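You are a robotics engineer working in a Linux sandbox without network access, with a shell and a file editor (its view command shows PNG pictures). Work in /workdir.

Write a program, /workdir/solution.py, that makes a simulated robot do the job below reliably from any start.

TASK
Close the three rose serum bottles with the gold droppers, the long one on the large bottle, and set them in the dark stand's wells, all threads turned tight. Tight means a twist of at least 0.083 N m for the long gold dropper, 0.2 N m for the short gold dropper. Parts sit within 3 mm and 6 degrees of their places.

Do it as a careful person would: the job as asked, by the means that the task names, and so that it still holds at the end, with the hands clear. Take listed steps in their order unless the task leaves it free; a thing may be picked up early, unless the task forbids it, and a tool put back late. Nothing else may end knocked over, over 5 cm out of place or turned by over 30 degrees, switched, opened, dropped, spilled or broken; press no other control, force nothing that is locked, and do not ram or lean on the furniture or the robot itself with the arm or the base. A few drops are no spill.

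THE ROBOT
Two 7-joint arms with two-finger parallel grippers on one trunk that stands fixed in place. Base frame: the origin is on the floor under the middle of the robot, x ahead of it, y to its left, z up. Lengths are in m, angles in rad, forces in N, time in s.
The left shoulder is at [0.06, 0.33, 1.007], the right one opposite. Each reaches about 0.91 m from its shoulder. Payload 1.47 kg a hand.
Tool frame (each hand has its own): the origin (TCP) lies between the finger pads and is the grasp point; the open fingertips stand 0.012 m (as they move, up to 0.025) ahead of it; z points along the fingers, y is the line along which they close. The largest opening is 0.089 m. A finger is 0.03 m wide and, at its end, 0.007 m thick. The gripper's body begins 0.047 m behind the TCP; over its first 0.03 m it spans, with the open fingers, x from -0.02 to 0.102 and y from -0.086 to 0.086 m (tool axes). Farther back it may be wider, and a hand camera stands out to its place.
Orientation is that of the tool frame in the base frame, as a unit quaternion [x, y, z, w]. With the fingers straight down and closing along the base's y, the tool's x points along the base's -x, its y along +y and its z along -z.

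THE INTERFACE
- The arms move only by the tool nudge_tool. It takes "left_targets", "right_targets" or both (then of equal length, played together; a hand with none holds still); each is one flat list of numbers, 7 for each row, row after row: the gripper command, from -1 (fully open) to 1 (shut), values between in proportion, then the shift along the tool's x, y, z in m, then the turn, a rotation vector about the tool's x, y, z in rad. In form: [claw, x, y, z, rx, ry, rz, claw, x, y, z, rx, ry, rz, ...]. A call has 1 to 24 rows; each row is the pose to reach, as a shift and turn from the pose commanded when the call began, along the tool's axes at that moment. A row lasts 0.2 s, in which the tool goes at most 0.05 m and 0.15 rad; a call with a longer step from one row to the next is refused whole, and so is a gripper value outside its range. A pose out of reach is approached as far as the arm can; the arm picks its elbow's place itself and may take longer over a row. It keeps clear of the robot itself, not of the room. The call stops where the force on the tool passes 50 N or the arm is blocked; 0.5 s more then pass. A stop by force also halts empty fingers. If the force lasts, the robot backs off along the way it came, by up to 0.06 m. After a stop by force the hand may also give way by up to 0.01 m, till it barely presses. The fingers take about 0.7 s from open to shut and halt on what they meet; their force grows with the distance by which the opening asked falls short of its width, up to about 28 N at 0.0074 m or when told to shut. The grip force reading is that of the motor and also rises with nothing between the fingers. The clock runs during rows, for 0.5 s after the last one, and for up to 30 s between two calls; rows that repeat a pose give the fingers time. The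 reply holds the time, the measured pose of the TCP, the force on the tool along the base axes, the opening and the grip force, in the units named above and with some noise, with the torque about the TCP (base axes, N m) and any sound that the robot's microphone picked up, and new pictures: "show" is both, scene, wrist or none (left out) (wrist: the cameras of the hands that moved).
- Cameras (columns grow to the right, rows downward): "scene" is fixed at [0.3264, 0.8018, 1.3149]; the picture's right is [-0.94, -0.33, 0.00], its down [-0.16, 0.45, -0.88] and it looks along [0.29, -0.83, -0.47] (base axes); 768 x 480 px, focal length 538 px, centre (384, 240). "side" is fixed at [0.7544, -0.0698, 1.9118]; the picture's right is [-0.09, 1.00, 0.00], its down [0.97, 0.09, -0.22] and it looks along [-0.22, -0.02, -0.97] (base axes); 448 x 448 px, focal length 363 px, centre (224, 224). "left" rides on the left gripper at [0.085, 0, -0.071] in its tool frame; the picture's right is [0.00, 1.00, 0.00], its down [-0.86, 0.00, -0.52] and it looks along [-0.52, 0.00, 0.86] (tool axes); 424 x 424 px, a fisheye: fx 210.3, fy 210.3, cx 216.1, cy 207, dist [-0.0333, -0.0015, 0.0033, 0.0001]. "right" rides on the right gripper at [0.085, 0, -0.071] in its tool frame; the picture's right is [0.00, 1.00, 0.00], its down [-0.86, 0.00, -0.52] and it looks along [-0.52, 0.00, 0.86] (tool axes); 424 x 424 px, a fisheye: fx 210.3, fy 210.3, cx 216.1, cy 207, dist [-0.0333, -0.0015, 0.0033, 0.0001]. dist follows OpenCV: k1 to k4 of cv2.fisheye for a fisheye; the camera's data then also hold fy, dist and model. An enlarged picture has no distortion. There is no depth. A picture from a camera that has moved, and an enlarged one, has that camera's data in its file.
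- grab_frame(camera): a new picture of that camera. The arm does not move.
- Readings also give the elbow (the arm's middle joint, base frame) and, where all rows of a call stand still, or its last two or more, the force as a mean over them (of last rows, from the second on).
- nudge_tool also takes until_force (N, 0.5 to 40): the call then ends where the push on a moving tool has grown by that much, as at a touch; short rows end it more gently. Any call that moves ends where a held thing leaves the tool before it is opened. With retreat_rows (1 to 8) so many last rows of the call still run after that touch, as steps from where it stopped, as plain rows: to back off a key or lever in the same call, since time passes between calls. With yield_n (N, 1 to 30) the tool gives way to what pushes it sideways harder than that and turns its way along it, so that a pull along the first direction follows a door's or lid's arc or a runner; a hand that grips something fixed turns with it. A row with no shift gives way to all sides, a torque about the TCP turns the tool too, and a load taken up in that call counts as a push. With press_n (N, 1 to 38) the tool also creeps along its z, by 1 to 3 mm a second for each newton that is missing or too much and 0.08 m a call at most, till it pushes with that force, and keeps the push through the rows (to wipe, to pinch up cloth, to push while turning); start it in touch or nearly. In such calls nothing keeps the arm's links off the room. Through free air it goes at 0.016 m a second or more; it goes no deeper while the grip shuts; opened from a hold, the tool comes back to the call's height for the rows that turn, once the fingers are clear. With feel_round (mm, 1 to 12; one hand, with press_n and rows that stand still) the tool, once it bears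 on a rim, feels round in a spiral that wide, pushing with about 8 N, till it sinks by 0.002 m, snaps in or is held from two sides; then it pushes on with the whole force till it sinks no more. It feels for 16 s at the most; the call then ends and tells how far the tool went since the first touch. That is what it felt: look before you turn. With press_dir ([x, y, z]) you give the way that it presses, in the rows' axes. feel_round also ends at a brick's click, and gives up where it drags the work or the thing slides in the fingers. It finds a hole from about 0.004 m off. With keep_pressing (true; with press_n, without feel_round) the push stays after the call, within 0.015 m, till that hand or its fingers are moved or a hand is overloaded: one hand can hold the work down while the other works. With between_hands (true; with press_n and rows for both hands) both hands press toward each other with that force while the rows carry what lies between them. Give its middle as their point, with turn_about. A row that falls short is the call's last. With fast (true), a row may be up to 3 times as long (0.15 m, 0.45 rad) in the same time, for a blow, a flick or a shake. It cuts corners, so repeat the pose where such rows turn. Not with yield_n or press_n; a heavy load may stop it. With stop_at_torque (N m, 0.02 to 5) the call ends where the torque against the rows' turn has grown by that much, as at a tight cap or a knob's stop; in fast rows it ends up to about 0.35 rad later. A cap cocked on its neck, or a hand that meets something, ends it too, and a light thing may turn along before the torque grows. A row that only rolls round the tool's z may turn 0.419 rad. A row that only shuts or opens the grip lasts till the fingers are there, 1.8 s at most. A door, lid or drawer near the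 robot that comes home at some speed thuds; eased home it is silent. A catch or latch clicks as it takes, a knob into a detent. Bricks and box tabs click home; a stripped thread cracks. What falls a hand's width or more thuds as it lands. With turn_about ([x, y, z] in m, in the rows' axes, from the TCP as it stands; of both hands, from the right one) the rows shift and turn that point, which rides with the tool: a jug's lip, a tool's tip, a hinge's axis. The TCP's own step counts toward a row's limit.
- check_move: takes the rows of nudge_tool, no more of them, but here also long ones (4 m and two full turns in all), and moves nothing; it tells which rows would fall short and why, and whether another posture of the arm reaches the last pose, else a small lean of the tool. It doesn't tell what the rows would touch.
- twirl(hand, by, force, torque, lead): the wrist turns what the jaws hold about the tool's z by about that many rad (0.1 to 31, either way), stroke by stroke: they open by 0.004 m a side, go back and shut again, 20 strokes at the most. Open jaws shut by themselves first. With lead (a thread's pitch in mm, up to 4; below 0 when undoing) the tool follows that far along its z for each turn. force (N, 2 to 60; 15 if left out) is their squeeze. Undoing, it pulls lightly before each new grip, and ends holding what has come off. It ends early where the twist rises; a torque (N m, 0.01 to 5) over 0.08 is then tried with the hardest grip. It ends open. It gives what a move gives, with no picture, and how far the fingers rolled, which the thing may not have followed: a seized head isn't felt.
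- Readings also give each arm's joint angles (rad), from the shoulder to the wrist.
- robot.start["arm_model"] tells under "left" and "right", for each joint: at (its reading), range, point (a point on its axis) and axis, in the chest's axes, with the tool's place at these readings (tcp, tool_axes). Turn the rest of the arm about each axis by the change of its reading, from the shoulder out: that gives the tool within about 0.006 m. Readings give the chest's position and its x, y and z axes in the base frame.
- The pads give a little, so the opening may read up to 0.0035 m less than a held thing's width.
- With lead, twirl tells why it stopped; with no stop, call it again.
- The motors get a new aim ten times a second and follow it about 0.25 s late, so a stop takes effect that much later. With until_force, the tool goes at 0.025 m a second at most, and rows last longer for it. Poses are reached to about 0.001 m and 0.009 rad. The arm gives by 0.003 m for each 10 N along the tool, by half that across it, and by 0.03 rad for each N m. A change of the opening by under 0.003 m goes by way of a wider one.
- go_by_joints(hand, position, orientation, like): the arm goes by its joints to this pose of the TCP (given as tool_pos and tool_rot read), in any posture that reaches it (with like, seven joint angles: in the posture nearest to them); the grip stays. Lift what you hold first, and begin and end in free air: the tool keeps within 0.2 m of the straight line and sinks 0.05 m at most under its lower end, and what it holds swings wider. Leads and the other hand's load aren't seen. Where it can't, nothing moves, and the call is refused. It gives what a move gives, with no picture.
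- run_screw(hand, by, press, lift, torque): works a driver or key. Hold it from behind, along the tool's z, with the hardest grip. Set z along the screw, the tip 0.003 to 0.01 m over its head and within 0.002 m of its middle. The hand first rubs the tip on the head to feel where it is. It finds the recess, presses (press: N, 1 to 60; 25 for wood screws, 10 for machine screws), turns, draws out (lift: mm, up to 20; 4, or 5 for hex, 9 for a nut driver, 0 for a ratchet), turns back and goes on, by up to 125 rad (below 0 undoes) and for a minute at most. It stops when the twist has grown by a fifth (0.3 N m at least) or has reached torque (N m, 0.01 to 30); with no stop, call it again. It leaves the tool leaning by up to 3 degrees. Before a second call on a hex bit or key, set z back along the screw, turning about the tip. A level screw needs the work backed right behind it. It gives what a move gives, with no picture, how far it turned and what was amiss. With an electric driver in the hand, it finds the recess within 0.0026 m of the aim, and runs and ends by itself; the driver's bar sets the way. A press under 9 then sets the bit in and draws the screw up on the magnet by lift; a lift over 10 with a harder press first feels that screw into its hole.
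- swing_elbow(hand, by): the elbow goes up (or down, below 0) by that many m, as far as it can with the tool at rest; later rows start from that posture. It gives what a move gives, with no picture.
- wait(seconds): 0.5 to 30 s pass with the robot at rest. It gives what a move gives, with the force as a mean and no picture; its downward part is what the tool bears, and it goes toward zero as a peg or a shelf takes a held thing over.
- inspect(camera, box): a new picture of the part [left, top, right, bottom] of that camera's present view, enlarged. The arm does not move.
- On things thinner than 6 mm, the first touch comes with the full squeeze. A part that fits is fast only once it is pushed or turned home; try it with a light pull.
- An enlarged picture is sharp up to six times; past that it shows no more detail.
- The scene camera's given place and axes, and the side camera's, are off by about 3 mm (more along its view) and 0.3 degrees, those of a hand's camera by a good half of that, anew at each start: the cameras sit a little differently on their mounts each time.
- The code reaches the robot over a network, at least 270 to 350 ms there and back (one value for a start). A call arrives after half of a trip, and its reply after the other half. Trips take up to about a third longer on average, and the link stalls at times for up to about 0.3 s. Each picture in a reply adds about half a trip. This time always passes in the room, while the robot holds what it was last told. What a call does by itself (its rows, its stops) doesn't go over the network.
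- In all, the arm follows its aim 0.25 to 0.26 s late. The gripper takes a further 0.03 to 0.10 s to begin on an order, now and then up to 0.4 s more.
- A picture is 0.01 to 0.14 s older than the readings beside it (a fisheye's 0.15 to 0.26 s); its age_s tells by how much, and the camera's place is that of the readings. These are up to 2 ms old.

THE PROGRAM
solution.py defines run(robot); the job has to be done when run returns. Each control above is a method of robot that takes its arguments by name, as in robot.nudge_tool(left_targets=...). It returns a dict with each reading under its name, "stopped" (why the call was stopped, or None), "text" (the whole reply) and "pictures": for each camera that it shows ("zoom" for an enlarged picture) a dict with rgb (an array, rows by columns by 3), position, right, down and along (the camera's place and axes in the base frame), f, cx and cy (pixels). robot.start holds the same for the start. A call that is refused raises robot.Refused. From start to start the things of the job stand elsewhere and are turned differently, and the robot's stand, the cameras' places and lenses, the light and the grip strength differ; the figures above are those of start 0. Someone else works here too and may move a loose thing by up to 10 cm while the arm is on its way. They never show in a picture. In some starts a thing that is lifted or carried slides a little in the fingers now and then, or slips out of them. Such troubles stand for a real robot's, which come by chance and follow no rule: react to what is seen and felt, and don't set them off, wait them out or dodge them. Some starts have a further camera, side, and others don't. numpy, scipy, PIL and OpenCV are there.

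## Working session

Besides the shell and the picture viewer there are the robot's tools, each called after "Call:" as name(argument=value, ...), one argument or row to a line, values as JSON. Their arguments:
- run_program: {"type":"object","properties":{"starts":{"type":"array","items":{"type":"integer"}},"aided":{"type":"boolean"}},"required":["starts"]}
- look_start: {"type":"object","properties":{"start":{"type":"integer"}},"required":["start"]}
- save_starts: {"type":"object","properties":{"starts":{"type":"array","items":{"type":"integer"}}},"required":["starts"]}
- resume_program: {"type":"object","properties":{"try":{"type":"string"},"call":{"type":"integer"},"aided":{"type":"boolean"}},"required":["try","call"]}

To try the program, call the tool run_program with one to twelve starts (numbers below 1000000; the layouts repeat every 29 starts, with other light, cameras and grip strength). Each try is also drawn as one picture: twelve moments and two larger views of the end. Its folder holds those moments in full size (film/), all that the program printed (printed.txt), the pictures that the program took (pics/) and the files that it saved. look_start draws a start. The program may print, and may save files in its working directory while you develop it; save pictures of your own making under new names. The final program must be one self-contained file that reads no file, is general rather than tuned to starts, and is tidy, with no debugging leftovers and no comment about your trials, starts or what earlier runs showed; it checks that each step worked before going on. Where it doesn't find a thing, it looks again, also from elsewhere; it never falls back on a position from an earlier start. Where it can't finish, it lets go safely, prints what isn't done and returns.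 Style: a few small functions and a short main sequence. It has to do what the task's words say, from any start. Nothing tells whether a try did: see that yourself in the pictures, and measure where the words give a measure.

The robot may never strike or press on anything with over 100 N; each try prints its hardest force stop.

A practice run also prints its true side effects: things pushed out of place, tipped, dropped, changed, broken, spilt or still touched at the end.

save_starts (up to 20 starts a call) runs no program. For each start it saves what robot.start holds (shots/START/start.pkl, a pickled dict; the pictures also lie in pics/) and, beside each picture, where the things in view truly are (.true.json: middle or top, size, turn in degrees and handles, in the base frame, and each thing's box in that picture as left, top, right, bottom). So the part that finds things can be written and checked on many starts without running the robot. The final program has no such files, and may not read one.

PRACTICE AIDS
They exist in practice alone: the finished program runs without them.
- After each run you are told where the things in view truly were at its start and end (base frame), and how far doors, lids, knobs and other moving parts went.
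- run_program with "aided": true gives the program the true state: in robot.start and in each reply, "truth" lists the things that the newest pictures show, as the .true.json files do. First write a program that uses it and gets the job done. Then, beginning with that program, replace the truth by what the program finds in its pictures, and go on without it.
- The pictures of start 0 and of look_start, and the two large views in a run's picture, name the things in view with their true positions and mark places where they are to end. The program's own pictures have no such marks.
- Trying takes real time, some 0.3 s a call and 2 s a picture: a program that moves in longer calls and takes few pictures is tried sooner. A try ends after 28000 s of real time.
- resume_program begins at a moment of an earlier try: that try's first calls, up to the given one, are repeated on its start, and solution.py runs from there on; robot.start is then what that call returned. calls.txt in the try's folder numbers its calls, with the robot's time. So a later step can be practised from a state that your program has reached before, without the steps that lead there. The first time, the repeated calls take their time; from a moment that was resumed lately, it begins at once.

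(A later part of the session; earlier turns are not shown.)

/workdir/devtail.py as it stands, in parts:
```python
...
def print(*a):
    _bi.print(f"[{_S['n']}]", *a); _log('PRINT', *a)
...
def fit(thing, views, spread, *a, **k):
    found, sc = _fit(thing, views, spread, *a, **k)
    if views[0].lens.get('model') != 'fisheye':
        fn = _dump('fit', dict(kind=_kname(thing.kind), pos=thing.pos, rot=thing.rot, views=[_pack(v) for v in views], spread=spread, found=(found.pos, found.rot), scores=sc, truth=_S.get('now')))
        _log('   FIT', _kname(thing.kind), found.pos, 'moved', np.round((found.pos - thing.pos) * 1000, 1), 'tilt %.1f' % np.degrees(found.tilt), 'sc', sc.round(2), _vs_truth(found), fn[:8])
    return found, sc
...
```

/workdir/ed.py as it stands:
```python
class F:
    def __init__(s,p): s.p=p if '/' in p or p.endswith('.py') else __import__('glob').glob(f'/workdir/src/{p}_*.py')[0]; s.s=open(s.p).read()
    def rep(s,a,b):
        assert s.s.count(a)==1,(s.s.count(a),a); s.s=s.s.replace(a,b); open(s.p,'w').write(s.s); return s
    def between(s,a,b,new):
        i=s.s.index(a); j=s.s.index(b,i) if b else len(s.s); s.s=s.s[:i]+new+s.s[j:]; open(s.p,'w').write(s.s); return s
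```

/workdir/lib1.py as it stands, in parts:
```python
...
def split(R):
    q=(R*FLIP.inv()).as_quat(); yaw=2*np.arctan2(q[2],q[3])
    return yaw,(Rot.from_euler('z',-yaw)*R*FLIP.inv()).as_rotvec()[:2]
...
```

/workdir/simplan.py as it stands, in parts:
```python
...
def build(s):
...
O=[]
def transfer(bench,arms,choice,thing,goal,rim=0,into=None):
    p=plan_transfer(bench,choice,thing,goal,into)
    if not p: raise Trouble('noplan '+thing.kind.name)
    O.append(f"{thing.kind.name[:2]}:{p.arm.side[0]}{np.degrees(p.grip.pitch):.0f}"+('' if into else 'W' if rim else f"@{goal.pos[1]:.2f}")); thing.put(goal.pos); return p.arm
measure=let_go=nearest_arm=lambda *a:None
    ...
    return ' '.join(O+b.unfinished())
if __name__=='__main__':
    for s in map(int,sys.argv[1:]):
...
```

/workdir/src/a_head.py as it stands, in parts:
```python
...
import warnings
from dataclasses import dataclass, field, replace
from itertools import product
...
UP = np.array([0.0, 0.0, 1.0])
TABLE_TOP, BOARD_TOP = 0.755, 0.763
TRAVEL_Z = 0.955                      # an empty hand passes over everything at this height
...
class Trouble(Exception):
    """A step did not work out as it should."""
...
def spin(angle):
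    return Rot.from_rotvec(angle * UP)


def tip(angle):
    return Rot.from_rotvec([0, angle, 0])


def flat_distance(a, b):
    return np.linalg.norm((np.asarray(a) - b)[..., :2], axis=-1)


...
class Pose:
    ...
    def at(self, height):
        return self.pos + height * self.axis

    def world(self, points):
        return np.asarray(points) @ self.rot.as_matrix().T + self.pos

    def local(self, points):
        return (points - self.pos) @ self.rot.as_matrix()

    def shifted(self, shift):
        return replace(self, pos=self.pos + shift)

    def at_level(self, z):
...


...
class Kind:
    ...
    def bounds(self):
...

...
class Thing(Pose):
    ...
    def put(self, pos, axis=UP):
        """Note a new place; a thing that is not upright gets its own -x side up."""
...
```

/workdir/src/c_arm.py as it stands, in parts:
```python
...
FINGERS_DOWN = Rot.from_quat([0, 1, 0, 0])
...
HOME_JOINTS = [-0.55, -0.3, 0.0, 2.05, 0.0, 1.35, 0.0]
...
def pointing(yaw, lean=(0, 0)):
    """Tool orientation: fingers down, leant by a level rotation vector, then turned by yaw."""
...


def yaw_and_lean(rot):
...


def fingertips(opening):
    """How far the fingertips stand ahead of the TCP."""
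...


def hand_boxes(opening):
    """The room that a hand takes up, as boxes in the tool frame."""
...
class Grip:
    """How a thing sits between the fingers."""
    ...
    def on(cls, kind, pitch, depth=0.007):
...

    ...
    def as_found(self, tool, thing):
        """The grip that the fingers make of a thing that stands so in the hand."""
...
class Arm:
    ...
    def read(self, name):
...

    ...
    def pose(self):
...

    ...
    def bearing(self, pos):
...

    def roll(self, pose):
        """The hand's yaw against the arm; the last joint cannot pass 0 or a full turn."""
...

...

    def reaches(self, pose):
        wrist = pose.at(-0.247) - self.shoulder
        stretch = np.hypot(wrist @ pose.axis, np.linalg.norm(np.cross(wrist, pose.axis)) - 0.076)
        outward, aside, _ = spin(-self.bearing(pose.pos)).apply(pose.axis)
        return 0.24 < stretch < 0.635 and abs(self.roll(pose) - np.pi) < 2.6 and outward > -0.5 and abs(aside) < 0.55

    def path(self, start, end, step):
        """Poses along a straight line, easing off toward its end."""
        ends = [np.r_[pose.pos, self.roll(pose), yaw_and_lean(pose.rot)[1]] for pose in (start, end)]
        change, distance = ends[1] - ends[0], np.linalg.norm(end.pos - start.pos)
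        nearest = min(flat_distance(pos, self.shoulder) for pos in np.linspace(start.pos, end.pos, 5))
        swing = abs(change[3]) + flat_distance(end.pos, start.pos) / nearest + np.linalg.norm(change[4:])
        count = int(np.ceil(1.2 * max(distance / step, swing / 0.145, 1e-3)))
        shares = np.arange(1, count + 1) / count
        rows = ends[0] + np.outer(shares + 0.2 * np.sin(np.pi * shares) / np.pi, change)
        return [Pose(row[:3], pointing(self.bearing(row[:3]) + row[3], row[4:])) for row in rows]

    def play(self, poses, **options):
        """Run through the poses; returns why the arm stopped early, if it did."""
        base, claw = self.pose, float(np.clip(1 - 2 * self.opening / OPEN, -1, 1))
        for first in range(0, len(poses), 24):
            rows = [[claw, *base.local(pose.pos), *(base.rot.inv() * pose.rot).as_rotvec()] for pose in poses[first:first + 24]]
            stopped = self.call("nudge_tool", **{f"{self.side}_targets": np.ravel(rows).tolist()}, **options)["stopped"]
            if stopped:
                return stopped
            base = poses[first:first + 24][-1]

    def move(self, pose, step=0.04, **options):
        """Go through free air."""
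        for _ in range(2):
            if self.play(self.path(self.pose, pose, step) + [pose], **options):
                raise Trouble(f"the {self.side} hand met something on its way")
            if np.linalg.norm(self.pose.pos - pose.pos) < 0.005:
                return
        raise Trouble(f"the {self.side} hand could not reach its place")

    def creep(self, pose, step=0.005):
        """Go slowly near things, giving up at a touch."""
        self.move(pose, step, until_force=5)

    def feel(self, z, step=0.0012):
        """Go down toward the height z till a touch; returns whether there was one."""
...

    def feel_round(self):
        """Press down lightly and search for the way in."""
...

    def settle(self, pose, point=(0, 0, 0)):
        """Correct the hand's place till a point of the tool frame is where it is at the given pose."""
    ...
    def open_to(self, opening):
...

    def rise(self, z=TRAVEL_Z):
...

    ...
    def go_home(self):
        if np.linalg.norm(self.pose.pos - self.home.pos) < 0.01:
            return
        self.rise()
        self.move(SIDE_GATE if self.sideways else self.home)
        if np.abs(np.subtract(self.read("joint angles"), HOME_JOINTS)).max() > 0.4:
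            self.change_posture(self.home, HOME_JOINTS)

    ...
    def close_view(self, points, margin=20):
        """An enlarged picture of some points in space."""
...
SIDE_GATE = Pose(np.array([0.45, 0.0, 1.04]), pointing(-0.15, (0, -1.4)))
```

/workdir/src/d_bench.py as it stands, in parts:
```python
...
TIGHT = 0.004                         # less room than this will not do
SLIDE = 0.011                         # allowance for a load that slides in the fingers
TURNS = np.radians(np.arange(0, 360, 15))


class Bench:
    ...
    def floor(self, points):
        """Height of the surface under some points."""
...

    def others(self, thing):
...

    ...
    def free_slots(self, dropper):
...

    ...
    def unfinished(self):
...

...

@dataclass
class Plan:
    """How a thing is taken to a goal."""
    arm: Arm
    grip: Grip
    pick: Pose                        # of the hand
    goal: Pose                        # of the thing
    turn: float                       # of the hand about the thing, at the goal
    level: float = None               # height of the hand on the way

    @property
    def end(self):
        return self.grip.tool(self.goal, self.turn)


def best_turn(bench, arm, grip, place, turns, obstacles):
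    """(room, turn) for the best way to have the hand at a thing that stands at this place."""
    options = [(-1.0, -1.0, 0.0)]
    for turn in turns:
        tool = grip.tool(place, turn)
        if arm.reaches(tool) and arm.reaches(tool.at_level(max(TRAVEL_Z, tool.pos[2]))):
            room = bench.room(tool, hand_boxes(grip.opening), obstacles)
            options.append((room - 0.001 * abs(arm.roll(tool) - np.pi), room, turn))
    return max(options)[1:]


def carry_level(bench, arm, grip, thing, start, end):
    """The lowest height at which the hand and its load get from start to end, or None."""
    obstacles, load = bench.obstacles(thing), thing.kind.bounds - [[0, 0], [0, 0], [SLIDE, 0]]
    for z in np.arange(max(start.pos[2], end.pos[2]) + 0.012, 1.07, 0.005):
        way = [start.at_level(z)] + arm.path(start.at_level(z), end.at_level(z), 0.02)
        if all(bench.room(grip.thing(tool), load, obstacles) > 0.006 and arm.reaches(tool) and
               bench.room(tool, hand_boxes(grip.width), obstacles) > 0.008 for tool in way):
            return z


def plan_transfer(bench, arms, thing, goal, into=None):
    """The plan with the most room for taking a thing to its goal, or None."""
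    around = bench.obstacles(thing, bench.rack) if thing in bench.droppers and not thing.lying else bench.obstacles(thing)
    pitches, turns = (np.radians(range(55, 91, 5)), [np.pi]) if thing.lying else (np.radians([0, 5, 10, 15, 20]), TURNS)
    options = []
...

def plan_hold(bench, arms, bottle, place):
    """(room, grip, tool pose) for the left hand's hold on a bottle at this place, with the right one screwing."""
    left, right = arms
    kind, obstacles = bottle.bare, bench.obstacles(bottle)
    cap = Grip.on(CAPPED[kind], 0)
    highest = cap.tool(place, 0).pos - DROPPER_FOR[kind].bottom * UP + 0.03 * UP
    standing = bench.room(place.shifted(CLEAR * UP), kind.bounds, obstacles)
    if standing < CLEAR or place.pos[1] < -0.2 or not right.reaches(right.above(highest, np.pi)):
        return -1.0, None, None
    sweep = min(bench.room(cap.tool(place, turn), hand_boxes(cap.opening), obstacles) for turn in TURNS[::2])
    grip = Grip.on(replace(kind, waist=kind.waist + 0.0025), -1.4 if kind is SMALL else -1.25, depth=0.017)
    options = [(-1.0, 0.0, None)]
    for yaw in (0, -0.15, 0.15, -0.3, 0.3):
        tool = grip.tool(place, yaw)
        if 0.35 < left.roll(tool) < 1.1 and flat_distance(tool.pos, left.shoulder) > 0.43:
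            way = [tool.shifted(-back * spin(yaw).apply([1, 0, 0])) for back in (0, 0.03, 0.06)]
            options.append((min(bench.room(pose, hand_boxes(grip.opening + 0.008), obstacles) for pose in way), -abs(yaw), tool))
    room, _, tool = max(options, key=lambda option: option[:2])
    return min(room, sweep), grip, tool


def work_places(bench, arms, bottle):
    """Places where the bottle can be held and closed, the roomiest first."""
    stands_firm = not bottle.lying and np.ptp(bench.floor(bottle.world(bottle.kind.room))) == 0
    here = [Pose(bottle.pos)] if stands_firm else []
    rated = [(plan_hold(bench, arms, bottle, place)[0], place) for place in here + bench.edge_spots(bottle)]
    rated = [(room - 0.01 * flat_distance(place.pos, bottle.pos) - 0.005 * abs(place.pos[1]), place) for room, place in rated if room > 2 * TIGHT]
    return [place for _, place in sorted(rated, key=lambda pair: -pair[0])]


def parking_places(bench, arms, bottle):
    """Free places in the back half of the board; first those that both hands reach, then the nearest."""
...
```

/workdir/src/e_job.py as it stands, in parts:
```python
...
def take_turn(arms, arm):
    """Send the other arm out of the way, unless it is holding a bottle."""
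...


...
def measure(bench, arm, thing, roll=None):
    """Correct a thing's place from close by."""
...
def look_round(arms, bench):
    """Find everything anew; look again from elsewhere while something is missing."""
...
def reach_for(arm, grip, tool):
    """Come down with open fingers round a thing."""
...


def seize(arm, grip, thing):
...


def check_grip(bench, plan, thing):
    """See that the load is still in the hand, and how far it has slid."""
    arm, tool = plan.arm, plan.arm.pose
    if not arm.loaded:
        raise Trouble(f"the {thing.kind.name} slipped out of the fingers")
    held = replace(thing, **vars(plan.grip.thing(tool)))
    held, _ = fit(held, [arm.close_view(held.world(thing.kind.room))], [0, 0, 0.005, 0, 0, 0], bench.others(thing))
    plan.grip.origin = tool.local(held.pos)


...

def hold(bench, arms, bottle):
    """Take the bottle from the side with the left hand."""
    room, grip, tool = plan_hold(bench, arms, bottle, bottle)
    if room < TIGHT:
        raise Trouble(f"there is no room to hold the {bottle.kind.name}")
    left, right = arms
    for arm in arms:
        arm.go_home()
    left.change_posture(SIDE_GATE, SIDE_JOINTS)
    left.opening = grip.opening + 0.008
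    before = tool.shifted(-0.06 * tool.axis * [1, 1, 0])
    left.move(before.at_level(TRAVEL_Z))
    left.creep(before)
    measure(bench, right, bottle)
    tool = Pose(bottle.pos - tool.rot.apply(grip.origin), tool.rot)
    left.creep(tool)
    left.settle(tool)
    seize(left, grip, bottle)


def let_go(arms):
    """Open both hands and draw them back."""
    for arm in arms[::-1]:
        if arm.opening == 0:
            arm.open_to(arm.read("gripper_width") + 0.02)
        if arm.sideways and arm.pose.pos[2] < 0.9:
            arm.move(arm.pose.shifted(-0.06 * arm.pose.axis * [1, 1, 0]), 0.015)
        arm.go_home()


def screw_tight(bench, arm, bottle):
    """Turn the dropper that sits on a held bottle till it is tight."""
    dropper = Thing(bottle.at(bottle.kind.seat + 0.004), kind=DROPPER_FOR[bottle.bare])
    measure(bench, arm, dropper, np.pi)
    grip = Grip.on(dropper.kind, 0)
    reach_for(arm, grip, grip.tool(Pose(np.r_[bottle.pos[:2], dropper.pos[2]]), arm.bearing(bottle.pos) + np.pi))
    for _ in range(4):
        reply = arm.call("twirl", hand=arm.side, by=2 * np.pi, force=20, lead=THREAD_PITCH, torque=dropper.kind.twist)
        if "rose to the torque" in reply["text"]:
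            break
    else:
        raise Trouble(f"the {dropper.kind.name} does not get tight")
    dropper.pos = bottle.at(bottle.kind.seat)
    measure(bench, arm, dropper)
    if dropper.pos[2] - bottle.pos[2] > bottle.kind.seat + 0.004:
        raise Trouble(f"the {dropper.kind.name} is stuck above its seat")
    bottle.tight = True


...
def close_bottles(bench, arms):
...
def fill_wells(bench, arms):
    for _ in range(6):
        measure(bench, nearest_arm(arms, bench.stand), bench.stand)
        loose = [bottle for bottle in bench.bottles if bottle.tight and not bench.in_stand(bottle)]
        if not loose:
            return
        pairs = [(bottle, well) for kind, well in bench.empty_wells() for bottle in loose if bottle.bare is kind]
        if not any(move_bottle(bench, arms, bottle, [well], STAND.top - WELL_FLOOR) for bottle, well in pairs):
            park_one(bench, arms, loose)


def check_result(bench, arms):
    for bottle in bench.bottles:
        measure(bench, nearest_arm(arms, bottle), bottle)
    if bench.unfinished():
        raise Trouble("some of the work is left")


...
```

```bash
cd /workdir && cp -r src old/src_011 && cat > t.py <<'E'
from ed import F
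c=F('c')
c.rep("""        outward, aside, _ = spin(-self.bearing(pose.pos)).apply(pose.axis)
        return 0.24 < stretch < 0.635 and abs(self.roll(pose) - np.pi) < 2.6 and outward > -0.5 and abs(aside) < 0.55
""","""        outward, aside, _ = spin(-self.bearing(pose.pos)).apply(pose.axis)
        return 0.24 < stretch < 0.635 and abs(self.roll(pose) - np.pi) < 2.6 - 0.5 * abs(aside) and -0.52 < outward < 0.35
""")
c.rep("""    def reaches(self, pose):
""","""    def reaches(self, pose):
        \"\"\"Whether the arm gets there without stretching out, rolling too far or straightening its wrist.\"\"\"
""")
c.between("    def path(self","    def play(self",'''    def path(self, start, end, step, bend=0.0):
        """Poses along a line that is straight or bent to one side, easing off toward its end."""
        ends = [np.r_[pose.pos, self.roll(pose), yaw_and_lean(pose.rot)[1]] for pose in (start, end)]
        change = ends[1] - ends[0]
        nearest = min(flat_distance(pos, self.shoulder) for pos in np.linspace(start.pos, end.pos, 5))
        swing = abs(change[3]) + flat_distance(end.pos, start.pos) / nearest + np.linalg.norm(change[4:])
        count = int(np.ceil(1.2 * max((np.linalg.norm(change[:3]) + 2 * abs(bend)) / step, swing / 0.145, 1e-3)))
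        shares = np.arange(1, count + 1) / count
        shares += 0.2 * np.sin(np.pi * shares) / np.pi
        rows = ends[0] + np.outer(shares, change)
        rows[:, :3] += np.outer(np.sin(np.pi * shares), spin(np.arctan2(change[1], change[0])).apply([0, bend, 0]))
        return [Pose(row[:3], pointing(self.bearing(row[:3]) + row[3], row[4:])) for row in rows]

''')
c.between("    def move(self","    def creep(self",'''    def follow(self, poses, **options):
        """Go through free air; returns whether the hand got to the last pose."""
        stopped = self.play(poses + poses[-1:], **options)
        if stopped:
            raise Trouble(f"the {self.side} hand was stopped on its way ({stopped})")
        return np.linalg.norm(self.pose.pos - poses[-1].pos) < 0.005

    def move(self, pose, step=0.04, **options):
        if not any(self.follow(self.path(self.pose, pose, step), **options) for _ in range(2)):
            raise Trouble(f"the {self.side} hand could not reach its place")

''')
c.rep("""        self.rise()
        self.move(SIDE_GATE if self.sideways else self.home)
        if np.abs(np.subtract(self.read("joint angles"), HOME_JOINTS)).max() > 0.4:
""","""        self.rise()
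        self.follow(self.path(self.pose, SIDE_GATE if self.sideways else self.home, 0.04))
        if np.abs(np.subtract(self.read("joint angles"), HOME_JOINTS)).max() > 0.4:
""")
d=F('d')
d.rep("""TURNS = np.radians(np.arange(0, 360, 15))
""","""TURNS = np.radians(np.arange(0, 360, 15))
BENDS = (0.0, 0.04, -0.04, 0.08, -0.08, 0.12, -0.12)
""")
d.between("@dataclass\nclass Plan","def plan_hold",'''@dataclass
class Plan:
    """How a thing is taken to a goal."""
    arm: Arm
    thing: Thing
    grip: Grip
    pick: Pose                        # of the hand
    goal: Pose                        # of the thing
    turn: float                       # of the hand about the thing, at the goal

    @property
    def end(self):
        return self.grip.tool(self.goal, self.turn)


def free_turns(bench, arm, grip, place, turns, obstacles, least=TIGHT):
    """(rating, turn) for the ways to have the hand at a thing that stands at this place, the best first."""
    options = []
    for turn in turns:
        tool = grip.tool(place, turn)
        if arm.reaches(tool) and arm.reaches(tool.at_level(max(TRAVEL_Z, tool.pos[2]))):
            room = bench.room(tool, hand_boxes(grip.opening), obstacles)
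            options += [(room - 0.001 * abs(arm.roll(tool) - np.pi), turn)] * int(room > least)
    return sorted(options, reverse=True)


def routes(bench, plan, start):
    """Ways for the loaded hand from start to over its goal, each as low as the things on it allow."""
    arm, grip, obstacles = plan.arm, plan.grip, bench.obstacles(plan.thing)
    load, hand = plan.thing.kind.bounds - [[0, 0], [0, 0], [SLIDE, 0]], hand_boxes(grip.width)

    def lowest(tool):
        while bench.room(grip.thing(tool), load, obstacles) < 0.006 or bench.room(tool, hand, obstacles) < 0.008:
            tool = tool.shifted(0.005 * UP)
        return tool.pos[2]

    for bend in BENDS:
        way = [start] + arm.path(start, plan.end, 0.02, bend)
        apart = np.abs(np.subtract.outer(range(len(way)), range(len(way))))
        levels = np.max([lowest(tool) for tool in way] - 0.02 * np.maximum(apart - 1, 0), 1)
        way = [tool.at_level(z) for tool, z in zip(way, levels)]
        if all(map(arm.reaches, way)):
            yield way


def best_route(bench, plan):
    """The route on which the load is least exposed: short, low and away from the table's edge."""
    def exposure(way):
        points = np.array([plan.grip.thing(tool).at(plan.thing.kind.bottom) for tool in way])
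        return np.sum(points[:, 2] - bench.floor(points - [0.04, 0, 0]))

    way = min(routes(bench, plan, plan.arm.pose), key=exposure, default=None)
    if not way:
        raise Trouble(f"there is no way for the {plan.thing.kind.name}")
    return way


def plan_transfer(bench, arms, thing, goal, into=None):
    """The plan with the most room for taking a thing to its goal, or None."""
    around = bench.obstacles(thing, bench.rack) if thing in bench.droppers and not thing.lying else bench.obstacles(thing)
    pitches, turns = (range(55, 91, 5), [np.pi]) if thing.lying else (range(0, 21, 5), TURNS)
    options = []
    for arm, pitch in product(arms, np.radians(pitches)):
        grip = Grip.on(thing.kind, pitch, 0.005 if thing.lying else 0.007)
        for here, first in free_turns(bench, arm, grip, thing, turns, around, -0.002 if thing.lying else TIGHT)[:1]:
            for there, last in free_turns(bench, arm, grip, goal, TURNS, bench.obstacles(thing, into))[:4]:
                plan = Plan(arm, thing, grip, grip.tool(thing, first), goal, last)
                options.append((min(here, there) + 0.1 * there - 0.01 * (np.pi - plan.pick.tilt), plan))
    return next((plan for _, plan in sorted(options, key=lambda option: -option[0]) if any(routes(bench, plan, plan.pick))), None)


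def plan_put_down(bench, plan):
    """A plan for getting the load safely out of the hand again, or None."""
    arm, thing = plan.arm, plan.thing
    places, into = (parking_places(bench, [arm], thing), None) if thing in bench.bottles else (bench.free_slots(thing), bench.rack)
    plans = (replace(plan, goal=place, turn=turn) for place in places
             for _, turn in free_turns(bench, arm, plan.grip, place, TURNS, bench.obstacles(thing, into))[:1])
    return next((plan for plan in plans if any(routes(bench, plan, arm.pose))), None)


''')
d.rep("""    rated = [(room - 0.01 * flat_distance(place.pos, bottle.pos) - 0.005 * abs(place.pos[1]), place) for room, place in rated if room > 2 * TIGHT]
""","""    rated = [(room + (place in here) - 0.01 * flat_distance(place.pos, bottle.pos) - 0.005 * abs(place.pos[1]), place)
             for room, place in rated if room > 2 * TIGHT]
""")
e=F('e')
e.between("def check_grip(","def hold(",'''def check_grip(bench, plan):
    """See that the load is still in the hand, and how far it has slid."""
    arm, grip, thing, tool = plan.arm, plan.grip, plan.thing, plan.arm.pose
    if not arm.loaded:
        raise Trouble(f"the {thing.kind.name} slipped out of the fingers")
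    held = replace(thing, **vars(grip.thing(tool)))
    if thing.kind.teat and arm.read("gripper_width") < 0.014 < grip.width:       # only the teat is still held
        held, grip.width = held.shifted(-0.02 * UP), arm.read("gripper_width")
    held, _ = fit(held, [arm.close_view(held.world(thing.kind.room))], [0, 0, 0.005, 0, 0, 0], bench.others(thing))
    grip.origin = tool.local(held.pos)


def carry(bench, plan):
    """Take the load over to its goal, with a look at it where the way is highest."""
    for last_leg in (False, True):
        way = best_route(bench, plan)
        plan.arm.creep(way[0])
        plan.arm.follow(way if last_leg else way[:1 + np.argmax([tool.pos[2] for tool in way])])
        check_grip(bench, plan)
    if flat_distance(plan.arm.pose.pos, plan.end.pos) > 0.015:
        raise Trouble(f"the {plan.thing.kind.name} did not get to its place")


def set_down(bench, plan, rim=0.0):
    """Lower the load past a rim that far above its goal, and let go when it rests."""
    arm, grip, thing = plan.arm, plan.grip, plan.thing
    for lowest, gap in product(sorted({thing.kind.bottom, 0.0}), (SLIDE + 0.002, 0.004)):
        over = plan.end.shifted((rim + gap - lowest) * UP)
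        touched = arm.pose.pos[2] > over.pos[2] + 0.002 and arm.feel(over.pos[2], 0.004)
        arm.settle(over, grip.origin + over.rot.inv().apply(lowest * UP))
        check_grip(bench, plan)
    touched = touched or arm.feel(plan.end.pos[2] - SLIDE)
    for searching in (True, False):
        if arm.pose.pos[2] > plan.end.pos[2] + 0.003:
            check_grip(bench, plan)
        if arm.pose.pos[2] > plan.end.pos[2] + max(0.004, SLIDE * (rim == 0)):
            if not searching or not rim:
                raise Trouble(f"the {thing.kind.name} did not go home")
            arm.feel_round()
    if not touched or not arm.loaded:
        raise Trouble(f"the {thing.kind.name} did not come to rest")
    thing.put(np.r_[grip.thing(arm.pose).pos[:2], plan.goal.pos[2]])
    arm.open_to(2 * thing.kind.radius + 0.012)
    arm.rise()


def transfer(bench, arms, choice, thing, goal, rim=0.0, into=None):
    """Take a thing to its goal with one of the arms of the choice; if that fails, put it down safely."""
    plan = plan_transfer(bench, choice, thing, goal, into)
    if plan:
        arm = take_turn(arms, plan.arm)
        measure(bench, arm, thing, arm.roll(plan.pick))
        plan = plan_transfer(bench, [arm], thing, goal, into)
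    if not plan:
        raise Trouble(f"there is no room to move the {thing.kind.name}")
    reach_for(arm, plan.grip, plan.pick)
    seize(arm, plan.grip, thing)
    plan.grip = plan.grip.as_found(arm.pose, thing)
    try:
        carry(bench, plan)
        set_down(bench, plan, rim)
    except Trouble:
        plan = arm.loaded and plan_put_down(bench, plan)
        if plan:
            carry(bench, plan)
            set_down(bench, plan)
        raise
    return arm


''')
e.rep("""        if arm.opening == 0:
            arm.open_to""","""        if arm.loaded and not arm.sideways:
            arm.feel(TABLE_TOP, 0.004)
        if arm.opening == 0:
            arm.open_to""")
e.rep('''"""Open both hands and draw them back."""''','''"""Set down whatever is still held, open both hands and draw them back."""''')
e.between("    for _ in range(4):\n        try:",None,'''    for _ in range(6):
        try:
            let_go(arms)
            look_round(arms, bench)
            close_bottles(bench, arms)
            fill_wells(bench, arms)
            check_result(bench, arms)
            break
        except (Trouble, robot.Refused) as trouble:
            print("Trouble:", trouble)
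    else:
        print("Not done:", "; ".join(bench.unfinished()))
    with suppress(Trouble, robot.Refused):
        let_go(arms)
''')
F('a').rep("from dataclasses","from contextlib import suppress\nfrom dataclasses")
E
python t.py; grep -n "grip.opening\|\.opening" src/e_job.py
```

```text
33:        take_turn(arms, arm).opening = OPEN
139:    arm.opening = grip.opening
148:        arm.open_to(grip.opening)
231:    left.opening = grip.opening + 0.008
247:        if arm.opening == 0:
```

```bash
cd /workdir && cat > t.py <<'E'
from ed import F
e=F('e')
e.rep("""    if thing.kind.teat and arm.read("gripper_width") < 0.014 < grip.width:       # only the teat is still held
        held, grip.width = held.shifted(-0.02 * UP), arm.read("gripper_width")
""","""    if thing.kind.teat and arm.read("gripper_width") < 0.014:       # only the teat is still held
        held = held.at_level(tool.at(fingertips(0.01))[2] + 0.012 - thing.kind.top)
""")
e.between("def carry(","def set_down(",'''def carry(bench, plan):
    """Take the load over to its goal, with a look at it where the way is highest."""
    way = best_route(bench, plan)
    plan.arm.creep(way[0])
    top = np.argmax([tool.pos[2] for tool in way])
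    if top:
        plan.arm.follow(way[1:top + 1])
    check_grip(bench, plan)
    if not plan.arm.follow(best_route(bench, plan)):
        raise Trouble(f"the {plan.thing.kind.name} did not get to its place")


''')
e.rep("""        over = plan.end.shifted((rim + gap - lowest) * UP)
        touched = arm.pose.pos[2] > over.pos[2] + 0.002 and arm.feel(over.pos[2], 0.004)
        arm.settle(over, grip.origin + over.rot.inv().apply(lowest * UP))
        check_grip(bench, plan)
""","""        check_grip(bench, plan)
        over = plan.end.shifted((rim + gap - lowest) * UP)
        touched = arm.feel(over.pos[2], 0.004)
        arm.settle(over, grip.origin + over.rot.inv().apply(lowest * UP))
""")
e.rep("arm.open_to(2 * thing.kind.radius + 0.012)","arm.open_to(grip.opening)")
s=F('simplan.py')
s.rep("""    O.append(f"{thing.kind.name[:2]}:{p.arm.side[0]}{np.degrees(p.grip.pitch):.0f}"+""","""    p.arm.readings.update({p.arm.side+'_tool_pos':p.pick.pos,p.arm.side+'_tool_rot':p.pick.rot.as_quat()}); w=best_route(bench,p)
    hs=[(p.grip.thing(t).at(thing.kind.bottom)[2]-BOARD_TOP)*1000 for t in w]; WAYS.append((thing.kind,[p.grip.thing(t).pos for t in w],bench.obstacles(thing)))
    O.append(f"{thing.kind.name[:2]}:{p.arm.side[0]}{np.degrees(p.grip.pitch):.0f}[{hs[0]:.0f},{max(hs):.0f},n{len(w)}]"+""")
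s.rep("O=[]\n","O=[]; WAYS=[]\n")
E
python t.py; nproc; time (seq 0 28 | xargs -P 2 -n 8 python simplan.py 2>&1 | sort -n | cut -c1-330)
```

```text
2
Still running in the background as job /tmp/bash_jobs.1000/edc04b0fa337 (pid 5582).
```

```bash
cd /workdir; ps aux | grep simplan | head; cat /tmp/bash_jobs.1000/edc04b0fa337/stdout
```

```text
agent     5714  0.0  0.0   4320  2628 ?        S    23:53   0:00 grep simplan
2
0 sm:l0[15,15,n7]@0.10 H12 sh:r5[145,165,n22] sm:l0[12,19,n35]@-0.09 H9 sh:r5[123,125,n9] la:l0[15,15,n3]@0.00 H12 lo:r5[122,132,n13] sm:l0[16,42,n14]W sm:l0[41,102,n27]W la:l0[15,111,n23]W 64s
1 sm:r0[15,15,n2]@-0.02 H12 sh:r0[122,125,n19] sm:l5[15,15,n13]@0.05 H12 sh:r0[126,126,n13] la:l0[15,40,n32]@-0.09 H12 lo:r0[122,132,n8] sm:l0[16,41,n11]W sm:l5[16,42,n16]W la:l0[16,42,n15]W 62s
2 H11 sh:r0[124,144,n29] la:l15[15,40,n24]@-0.17 H12 lo:r0[122,132,n11] PARK sm:l5[15,15,n7]@0.01 sm:l0[15,15,n9]@0.11 H12 sh:r5[123,125,n21] sm:r5[16,42,n13]W sm:r5[17,60,n8]W la:r5[21,111,n15]W 47s
3 sm:l0[15,35,n40]@-0.02 H9 sh:r0[126,145,n13] sm:l0[15,70,n19]@-0.18 H11 sh:r0[125,125,n11] la:l0[15,100,n32]@-0.10 H12 lo:r0[122,132,n8] sm:l0[16,41,n12]W sm:r0[77,157,n24]W la:l0[15,111,n19]W 55s
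4 sm:l0[15,15,n10]@0.13 H12 sh:r0[144,165,n31] sm:l0[15,40,n26]@-0.06 H11 sh:r0[125,125,n11] H12 lo:r0[122,132,n18] sm:r0[16,41,n12]W sm:r0[16,91,n10]W la:r0[16,41,n10]W 51s
5 sm:r0[15,15,n3]@-0.07 H12 sh:r0[123,125,n24] sm:l0[17,18,n24]@0.08 H12 sh:r0[123,125,n22] la:l0[15,40,n16]@-0.00 H11 lo:r0[122,132,n19] sm:r0[16,41,n8]W sm:l0[17,41,n10]W la:r0[16,42,n16]W 44s
6 sm:l0[15,40,n20]@0.11 H12 sh:r0[124,124,n27] sm:l0[15,15,n4]@0.04 H12 sh:r0[124,125,n10] la:l0[15,80,n24]@-0.04 H12 lo:r0[122,132,n8] sm:l0[18,41,n7]W sm:l0[16,111,n13]W la:l0[16,42,n13]W 54s
7 sm:l0[15,20,n11]@0.06 H12 sh:r0[122,125,n19] sm:l0[15,15,n13]@0.15 H12 sh:r0[121,121,n14] PARK sm:l0[15,15,n6]@0.06 la:l0[15,15,n19]@0.08 H12 lo:r0[122,132,n12] sm:l0[16,42,n14]W sm:l0[16,104,n17]W la:l0[67,111,n13]W 63s
8 sm:r15[15,15,n6]@0.01 H12 sh:r0[121,141,n14] la:l0[15,40,n35]@-0.07 H12 lo:r5[122,132,n8] PARK sm:l0[15,15,n10]@0.02 PARK la:l5[15,40,n22]@0.08 PARK TROUBLE there is no room to go on a small bottle is not closed tight a small bottle is not in its well a small bottle is not in its well a large bottle is not in its well 136s
9 H11 sh:r0[121,141,n14] sm:l10[45,45,n29]@0.01 H11 sh:r0[125,125,n12] la:l10[15,100,n23]@-0.13 H12 lo:r0[122,132,n8] sm:l5[16,41,n10]W sm:l0[37,41,n5]W la:l15[16,91,n16]W 45s
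10 sm:l0[15,15,n6]@0.02 H12 sh:r0[123,125,n21] sm:l0[15,15,n7]@0.09 H12 sh:r0[121,122,n15] la:l0[15,40,n33]@-0.06 H12 lo:r5[122,132,n10] sm:l10[16,41,n11]W sm:r20[16,41,n11]W la:l10[15,42,n25]W 61s
11 sm:r0[15,15,n8]@0.12 H12 sh:r0[144,166,n37] la:r0[15,15,n3]@0.02 H12 lo:r0[142,162,n19] PARK sm:r0[15,15,n4]@0.11 PARK la:l0[15,15,n6]@0.03 PARK sm:l0[15,15,n7]@0.17 sm:r0[15,15,n6]@0.13 H10 sh:r0[123,125,n23] sm:l0[15,42,n24]W sm:l0[16,42,n13]W la:l0[15,61,n19]W 69s
12 sm:r0[15,15,n6]@-0.00 H11 sh:r0[121,141,n14] sm:l0[15,40,n24]@0.06 H10 sh:r5[125,125,n12] la:l0[15,80,n20]@-0.08 H12 lo:r5[122,132,n8] sm:l0[16,41,n11]W sm:l0[16,41,n10]W la:l0[15,111,n23]W 66s
13 sm:l0[15,40,n19]@0.02 H10 sh:r0[122,125,n18] sm:l0[15,80,n28]@-0.15 H11 sh:r0[125,125,n11] la:l0[15,40,n36]@-0.06 H12 lo:r0[122,132,n8] sm:r0[41,41,n8]W sm:r0[97,158,n20]W la:l0[16,41,n9]W 62s
14 sm:l5[15,15,n12]@-0.01 H12 sh:r0[123,125,n24] sm:l0[70,130,n26]@-0.08 H12 sh:r0[125,125,n11] la:l10[15,15,n26]@-0.16 H12 lo:r0[122,132,n9] sm:l0[16,41,n11]W sm:r0[16,41,n12]W la:l10[15,91,n37]W 39s
15 sm:l0[15,15,n7]@0.12 H12 sh:r5[144,164,n28] sm:l15[17,42,n27]@-0.11 H12 sh:r0[125,125,n11] la:r15[20,40,n22]@-0.19 H12 lo:r0[122,132,n9] sm:r5[16,41,n12]W sm:r10[16,42,n16]W la:r0[16,41,n12]W 45s
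16 sm:l0[15,15,n5]@0.14 H12 sh:r0[123,143,n26] sm:l0[15,100,n22]@0.01 H12 sh:r0[124,125,n10] la:l0[15,40,n27]@-0.07 H12 lo:r0[122,132,n8] sm:l0[17,41,n9]W sm:l0[16,41,n7]W la:l5[16,111,n17]W 51s
17 sm:r0[15,15,n21]@-0.09 H9 sh:r0[126,145,n13] la:l0[15,15,n3]@0.00 H12 lo:r0[142,162,n15] sm:l0[15,20,n35]@-0.20 H11 sh:r0[124,125,n10] sm:l0[15,42,n27]W sm:r0[15,104,n26]W la:l0[15,42,n30]W 57s
18 sm:l0[15,15,n3]@0.02 H12 sh:r0[122,142,n15] sm:l0[15,40,n24]@-0.04 H10 sh:r10[121,122,n14] la:l10[20,100,n22]@-0.12 H12 lo:r10[122,132,n8] sm:l0[16,41,n9]W sm:l5[15,52,n19]W la:l10[16,42,n16]W 68s
19 sm:l0[15,15,n3]@0.07 H12 sh:r0[123,126,n25] sm:l0[15,15,n5]@-0.01 H12 sh:r0[125,125,n11] la:l0[15,15,n36]@-0.09 H12 lo:r0[122,132,n9] sm:r0[40,124,n26]W sm:r15[15,125,n37]W la:r0[15,29,n16]W 61s
20 sm:r15[15,15,n6]@-0.02 H11 sh:r0[125,125,n12] sm:l0[15,15,n5]@0.17 H12 sh:r0[123,125,n22] la:r0[15,15,n2]@0.07 H12 lo:r0[122,132,n13] sm:l0[15,42,n30]W sm:l0[16,42,n14]W la:l0[15,42,n21]W 56s
21 sm:l0[15,15,n7]@0.11 H12 sh:r5[144,164,n28] sm:r0[15,15,n3]@-0.01 H12 sh:r0[122,123,n16] PARK sm:r5[15,15,n10]@-0.00 PARK sm:r0[15,15,n7]@-0.06 la:l10[15,15,n15]@0.01 H12 lo:r0[122,132,n19] sm:r5[16,42,n21]W sm:r0[16,111,n15]W la:r0[16,42,n13]W 47s
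22 sm:l5[15,15,n8]@-0.05 H12 sh:r0[121,141,n14] sm:l0[15,15,n6]@0.02 H12 sh:r0[125,125,n12] la:l0[15,15,n17]@0.10 H12 lo:r5[122,132,n18] sm:l5[16,41,n10]W sm:r5[16,41,n11]W la:l0[16,41,n9]W 66s
23 sm:l60[51,51,n28]@0.04 H12 sh:r0[123,125,n21] sm:l0[15,40,n31]@-0.05 H11 sh:r0[123,125,n9] la:l0[15,100,n34]@-0.13 H12 lo:r0[122,132,n8] sm:r0[16,41,n8]W sm:l0[16,42,n14]W la:l0[15,42,n21]W 60s
24 sm:r5[15,15,n5]@-0.11 H12 sh:r0[141,141,n14] sm:l0[15,15,n20]@0.01 H12 sh:r0[121,122,n15] la:l15[15,80,n31]@-0.19 H12 lo:r0[122,132,n8] sm:l10[16,42,n14]W sm:l15[16,46,n17]W la:r5[16,42,n14]W 44s
25 sm:l0[15,40,n14]@0.00 H10 sh:r0[121,141,n14] sm:l5[15,80,n37]@-0.17 H11 sh:r0[125,125,n11] la:l0[15,40,n29]@-0.08 H12 lo:r0[122,132,n8] sm:r0[18,41,n7]W sm:r0[57,137,n21]W la:l0[16,111,n17]W 61s
26 sm:r0[15,15,n4]@-0.02 H12 sh:r0[123,126,n25] sm:l0[15,15,n4]@-0.09 H12 sh:r0[126,126,n13] la:l0[15,15,n10]@0.06 H12 lo:r0[122,132,n22] sm:r0[16,41,n10]W sm:r0[16,41,n11]W la:l5[16,41,n10]W 47s
27 sm:l0[15,15,n6]@0.11 H12 sh:r0[122,125,n18] sm:l0[20,30,n14]@-0.06 H11 sh:r5[125,125,n11] la:l0[15,40,n29]@0.03 H12 lo:r5[122,132,n8] sm:l0[16,42,n14]W sm:l0[96,157,n25]W la:l0[15,42,n20]W 71s
28 sm:l0[15,55,n21]@0.14 H12 sh:r0[123,126,n20] sm:l0[15,100,n14]@0.07 H11 sh:r0[123,125,n9] la:l0[20,100,n17]@-0.01 H12 lo:r0[122,132,n8] sm:l0[16,41,n9]W sm:l0[16,41,n10]W la:l0[15,42,n27]W 52s
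```

```bash
cd /workdir && grep -n "pointing\|yaw_and_lean" src/*.py && cat > t.py <<'E'
from ed import F
c=F('c')
c.between("def pointing(","def fingertips(","")
c.between("    def roll(self","    def reaches(self",'''    def attitude(self, pose):
        """The hand's roll and its lean against the arm; the roll cannot pass 0 or a full turn."""
        turn = spin(-self.bearing(pose.pos)) * pose.rot * FINGERS_DOWN.inv()
        roll = 2 * np.arctan2(*turn.as_quat()[2:]) % (2 * np.pi)
        return np.r_[roll, (turn * spin(-roll)).as_rotvec()[:2]]

    def roll(self, pose):
        return self.attitude(pose)[0]

    def above(self, pos, roll, *lean):
        leaning = Rot.from_rotvec([*lean, 0] if lean else [0, 0, 0])
        return Pose(pos, spin(self.bearing(pos)) * leaning * spin(roll) * FINGERS_DOWN)

''')
c.rep("""        ends = [np.r_[pose.pos, self.roll(pose), yaw_and_lean(pose.rot)[1]] for pose in (start, end)]
""","""        ends = [np.r_[pose.pos, self.attitude(pose)] for pose in (start, end)]
""")
c.rep("return [Pose(row[:3], pointing(self.bearing(row[:3]) + row[3], row[4:])) for row in rows]","return [self.above(row[:3], *row[3:]) for row in rows]")
c.between("\n\nSIDE_GATE =",None,"")
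c.rep("SIDE_JOINTS = [0.8, 0.1, 0.2, 2.5, -2.4, 1.2, -0.2]\n","SIDE_JOINTS = [0.8, 0.1, 0.2, 2.5, -2.4, 1.2, -0.2]\nSIDE_GATE = Pose(np.array([0.45, 0.0, 1.04]), spin(-0.15) * tip(-1.4) * FINGERS_DOWN)\n")
E
python t.py; tail -3 src/c_arm.py; time (echo 8 23 | xargs -P 2 -n 1 python simplan.py)
```

```text
src/c_arm.py:11:def pointing(yaw, lean=(0, 0)):
src/c_arm.py:16:def yaw_and_lean(rot):
src/c_arm.py:117:        return (yaw_and_lean(pose.rot)[0] - self.bearing(pose.pos)) % (2 * np.pi)
src/c_arm.py:120:        return Pose(pos, pointing(self.bearing(pos) + roll))
src/c_arm.py:131:        ends = [np.r_[pose.pos, self.roll(pose), yaw_and_lean(pose.rot)[1]] for pose in (start, end)]
src/c_arm.py:140:        return [Pose(row[:3], pointing(self.bearing(row[:3]) + row[3], row[4:])) for row in rows]
src/c_arm.py:222:SIDE_GATE = Pose(np.array([0.45, 0.0, 1.04]), pointing(-0.15, (0, -1.4)))

    def finger_views(self):
        return [self.close_view(self.pose.world([[0, y, 0]]), margin=40) for y in (-0.048, 0.048)]
23 sm:l60[51,51,n26]@0.04 H12 sh:r0[123,125,n21] sm:l0[15,40,n31]@-0.05 H11 sh:r0[123,125,n9] la:l0[15,100,n34]@-0.13 H12 lo:r0[122,132,n8] sm:r0[16,41,n8]W sm:l0[16,42,n14]W la:l0[15,42,n21]W 54s
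8 sm:r15[15,15,n6]@0.01 H12 sh:r0[121,141,n14] sm:l80[57,97,n32]@-0.13 H11 sh:r5[124,125,n10] la:l0[15,40,n34]@-0.06 H11 lo:r5[122,132,n8] sm:l0[16,41,n12]W sm:l5[121,157,n23]W la:l0[16,42,n13]W 66s
real	1m7.674s
user	2m0.591s
sys	0m0.263s
```

```bash
cd /workdir && cat > lying.py <<'E'
import sys
exec(open('simplan.py').read().split("if __name__")[0])
seed=int(sys.argv[1]); R=np.random.RandomState(seed); t0=time.time()
while time.time()-t0<float(sys.argv[2]):
    s=R.randint(29); b=build(s); th=b.bottles[R.randint(3)]
    if th.lying: continue
    h=R.uniform(0,2*np.pi); a=np.array([np.cos(h),np.sin(h),0]); p=th.pos+a*th.kind.radius+R.randn(3)*[.012,.012,0]
    p[2]=b.floor(p)+th.kind.radius; th.put(p,a)
    pts=th.world(th.kind.room)
    if b.room(th,th.kind.bounds,b.obstacles(th)[b.obstacles(th)[:,2]>.756])<-0.0001 and True: 
        o=b.obstacles(th); l=th.local(o); 
        if ((l>th.kind.bounds[0,:,0])&(l<th.kind.bounds[0,:,1])).all(1).any(): continue
    if np.ptp(b.floor(pts))>0: continue
    picks=[(arm.side[0],pi) for arm in arms for pi in range(55,91,5) if free_turns(b,arm,Grip.on(th.kind,np.radians(pi),.005),th,[np.pi],b.obstacles(th),-.002)]
    reach=[(arm.side[0],pi) for arm in arms for pi in range(55,91,5) if free_turns(b,arm,Grip.on(th.kind,np.radians(pi),.005),th,[np.pi],np.zeros((0,3)),-.002)]
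    res='NOREACH' if not reach else 'NOROOM'
    if picks:
        res='NOGOAL'
        for i,pl in enumerate(work_places(b,arms,th)[:6]+parking_places(b,arms,th)[:12]):
            p=plan_transfer(b,arms,th,pl)
            if p: res=f'ok{i} {p.arm.side[0]}{np.degrees(p.grip.pitch):.0f}'; break
    print(s,th.kind.name[:5],th.pos[:2].round(2),'h%.0f'%np.degrees(h),res,flush=True)
E
(python lying.py 1 200 > v/l1.txt & python lying.py 2 200 > v/l2.txt; wait); cat v/l1.txt v/l2.txt | grep -o -E 'NO[A-Z]+|ok[0-9]+' | sort | uniq -c; cat v/l1.txt v/l2.txt | grep NO | sort -k6 | head -60
```

```text
     20 NOGOAL
     18 NOREACH
     26 NOROOM
     87 ok0
      4 ok1
      1 ok2
      1 ok3
      2 ok4
      2 ok5
10 small [0.63 0.14] h103 NOGOAL
10 small [0.64 0.07] h296 NOGOAL
12 small [0.72 0.33] h333 NOGOAL
14 small [0.67 0.22] h251 NOGOAL
14 small [0.68 0.23] h275 NOGOAL
15 small [0.63 0.21] h355 NOGOAL
17 small [0.55 0.08] h53 NOGOAL
19 small [0.5  0.08] h270 NOGOAL
2 small [0.63 0.07] h2 NOGOAL
2 small [0.64 0.07] h303 NOGOAL
22 small [0.62 0.07] h257 NOGOAL
22 small [0.62 0.08] h74 NOGOAL
23 small [0.63 0.33] h225 NOGOAL
24 large [0.64 0.21] h339 NOGOAL
3 small [0.52 0.02] h349 NOGOAL
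7 large [0.68 0.31] h208 NOGOAL
0 small [0.52 0.24] h112 NOREACH
1 large [0.62 0.31] h190 NOREACH
1 large [0.65 0.31] h184 NOREACH
10 small [0.62 0.06] h127 NOREACH
13 small [0.55 0.28] h154 NOREACH
13 small [0.65 0.24] h178 NOREACH
14 small [0.69 0.07] h281 NOREACH
18 small [0.74 0.24] h279 NOREACH
2 small [0.68 0.17] h172 NOREACH
20 small [0.52 0.21] h140 NOREACH
4 small [0.6  0.24] h166 NOREACH
7 large [0.66 0.31] h194 NOREACH
7 large [0.69 0.33] h195 NOREACH
9 small [0.77 0.25] h178 NOREACH
16 small [0.58 0.34] h244 NOROOM
16 small [0.59 0.34] h354 NOROOM
17 large [0.55 0.01] h50 NOROOM
17 small [0.51 0.06] h233 NOROOM
17 small [0.54 0.04] h200 NOROOM
17 small [0.55 0.05] h282 NOROOM
2 small [0.69 0.17] h72 NOROOM
25 small [0.54 0.34] h335 NOROOM
27 small [0.58 0.13] h301 NOROOM
27 small [0.58 0.17] h283 NOROOM
28 small [0.54 0.35] h266 NOROOM
3 small [0.5  0.04] h312 NOROOM
3 small [0.67 0.36] h18 NOROOM
6 small [0.54 0.04] h309 NOROOM
6 small [0.58 0.04] h349 NOROOM
6 small [0.58 0.05] h326 NOROOM
7 small [0.67 0.08] h194 NOROOM
26 small [ 0.57 -0.1 ] h328 NOGOAL
26 large [0.66 0.1 ] h134 NOREACH
22 large [0.71 0.2 ] h163 NOREACH
6 small [0.62 0.4 ] h2 NOGOAL
6 small [0.59 0.4 ] h211 NOREACH
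1 small [ 0.61 -0.05] h224 NOROOM
8 small [ 0.62 -0.08] h231 NOREACH
9 small [ 0.6  -0.08] h24 NOROOM
12 small [ 0.61 -0.07] h305 NOROOM
22 small [ 0.57 -0.16] h305 NOROOM
19 small [ 0.59 -0.03] h342 NOROOM
22 small [ 0.57 -0.15] h48 NOROOM
12 small [ 0.59 -0.08] h49 NOGOAL
```

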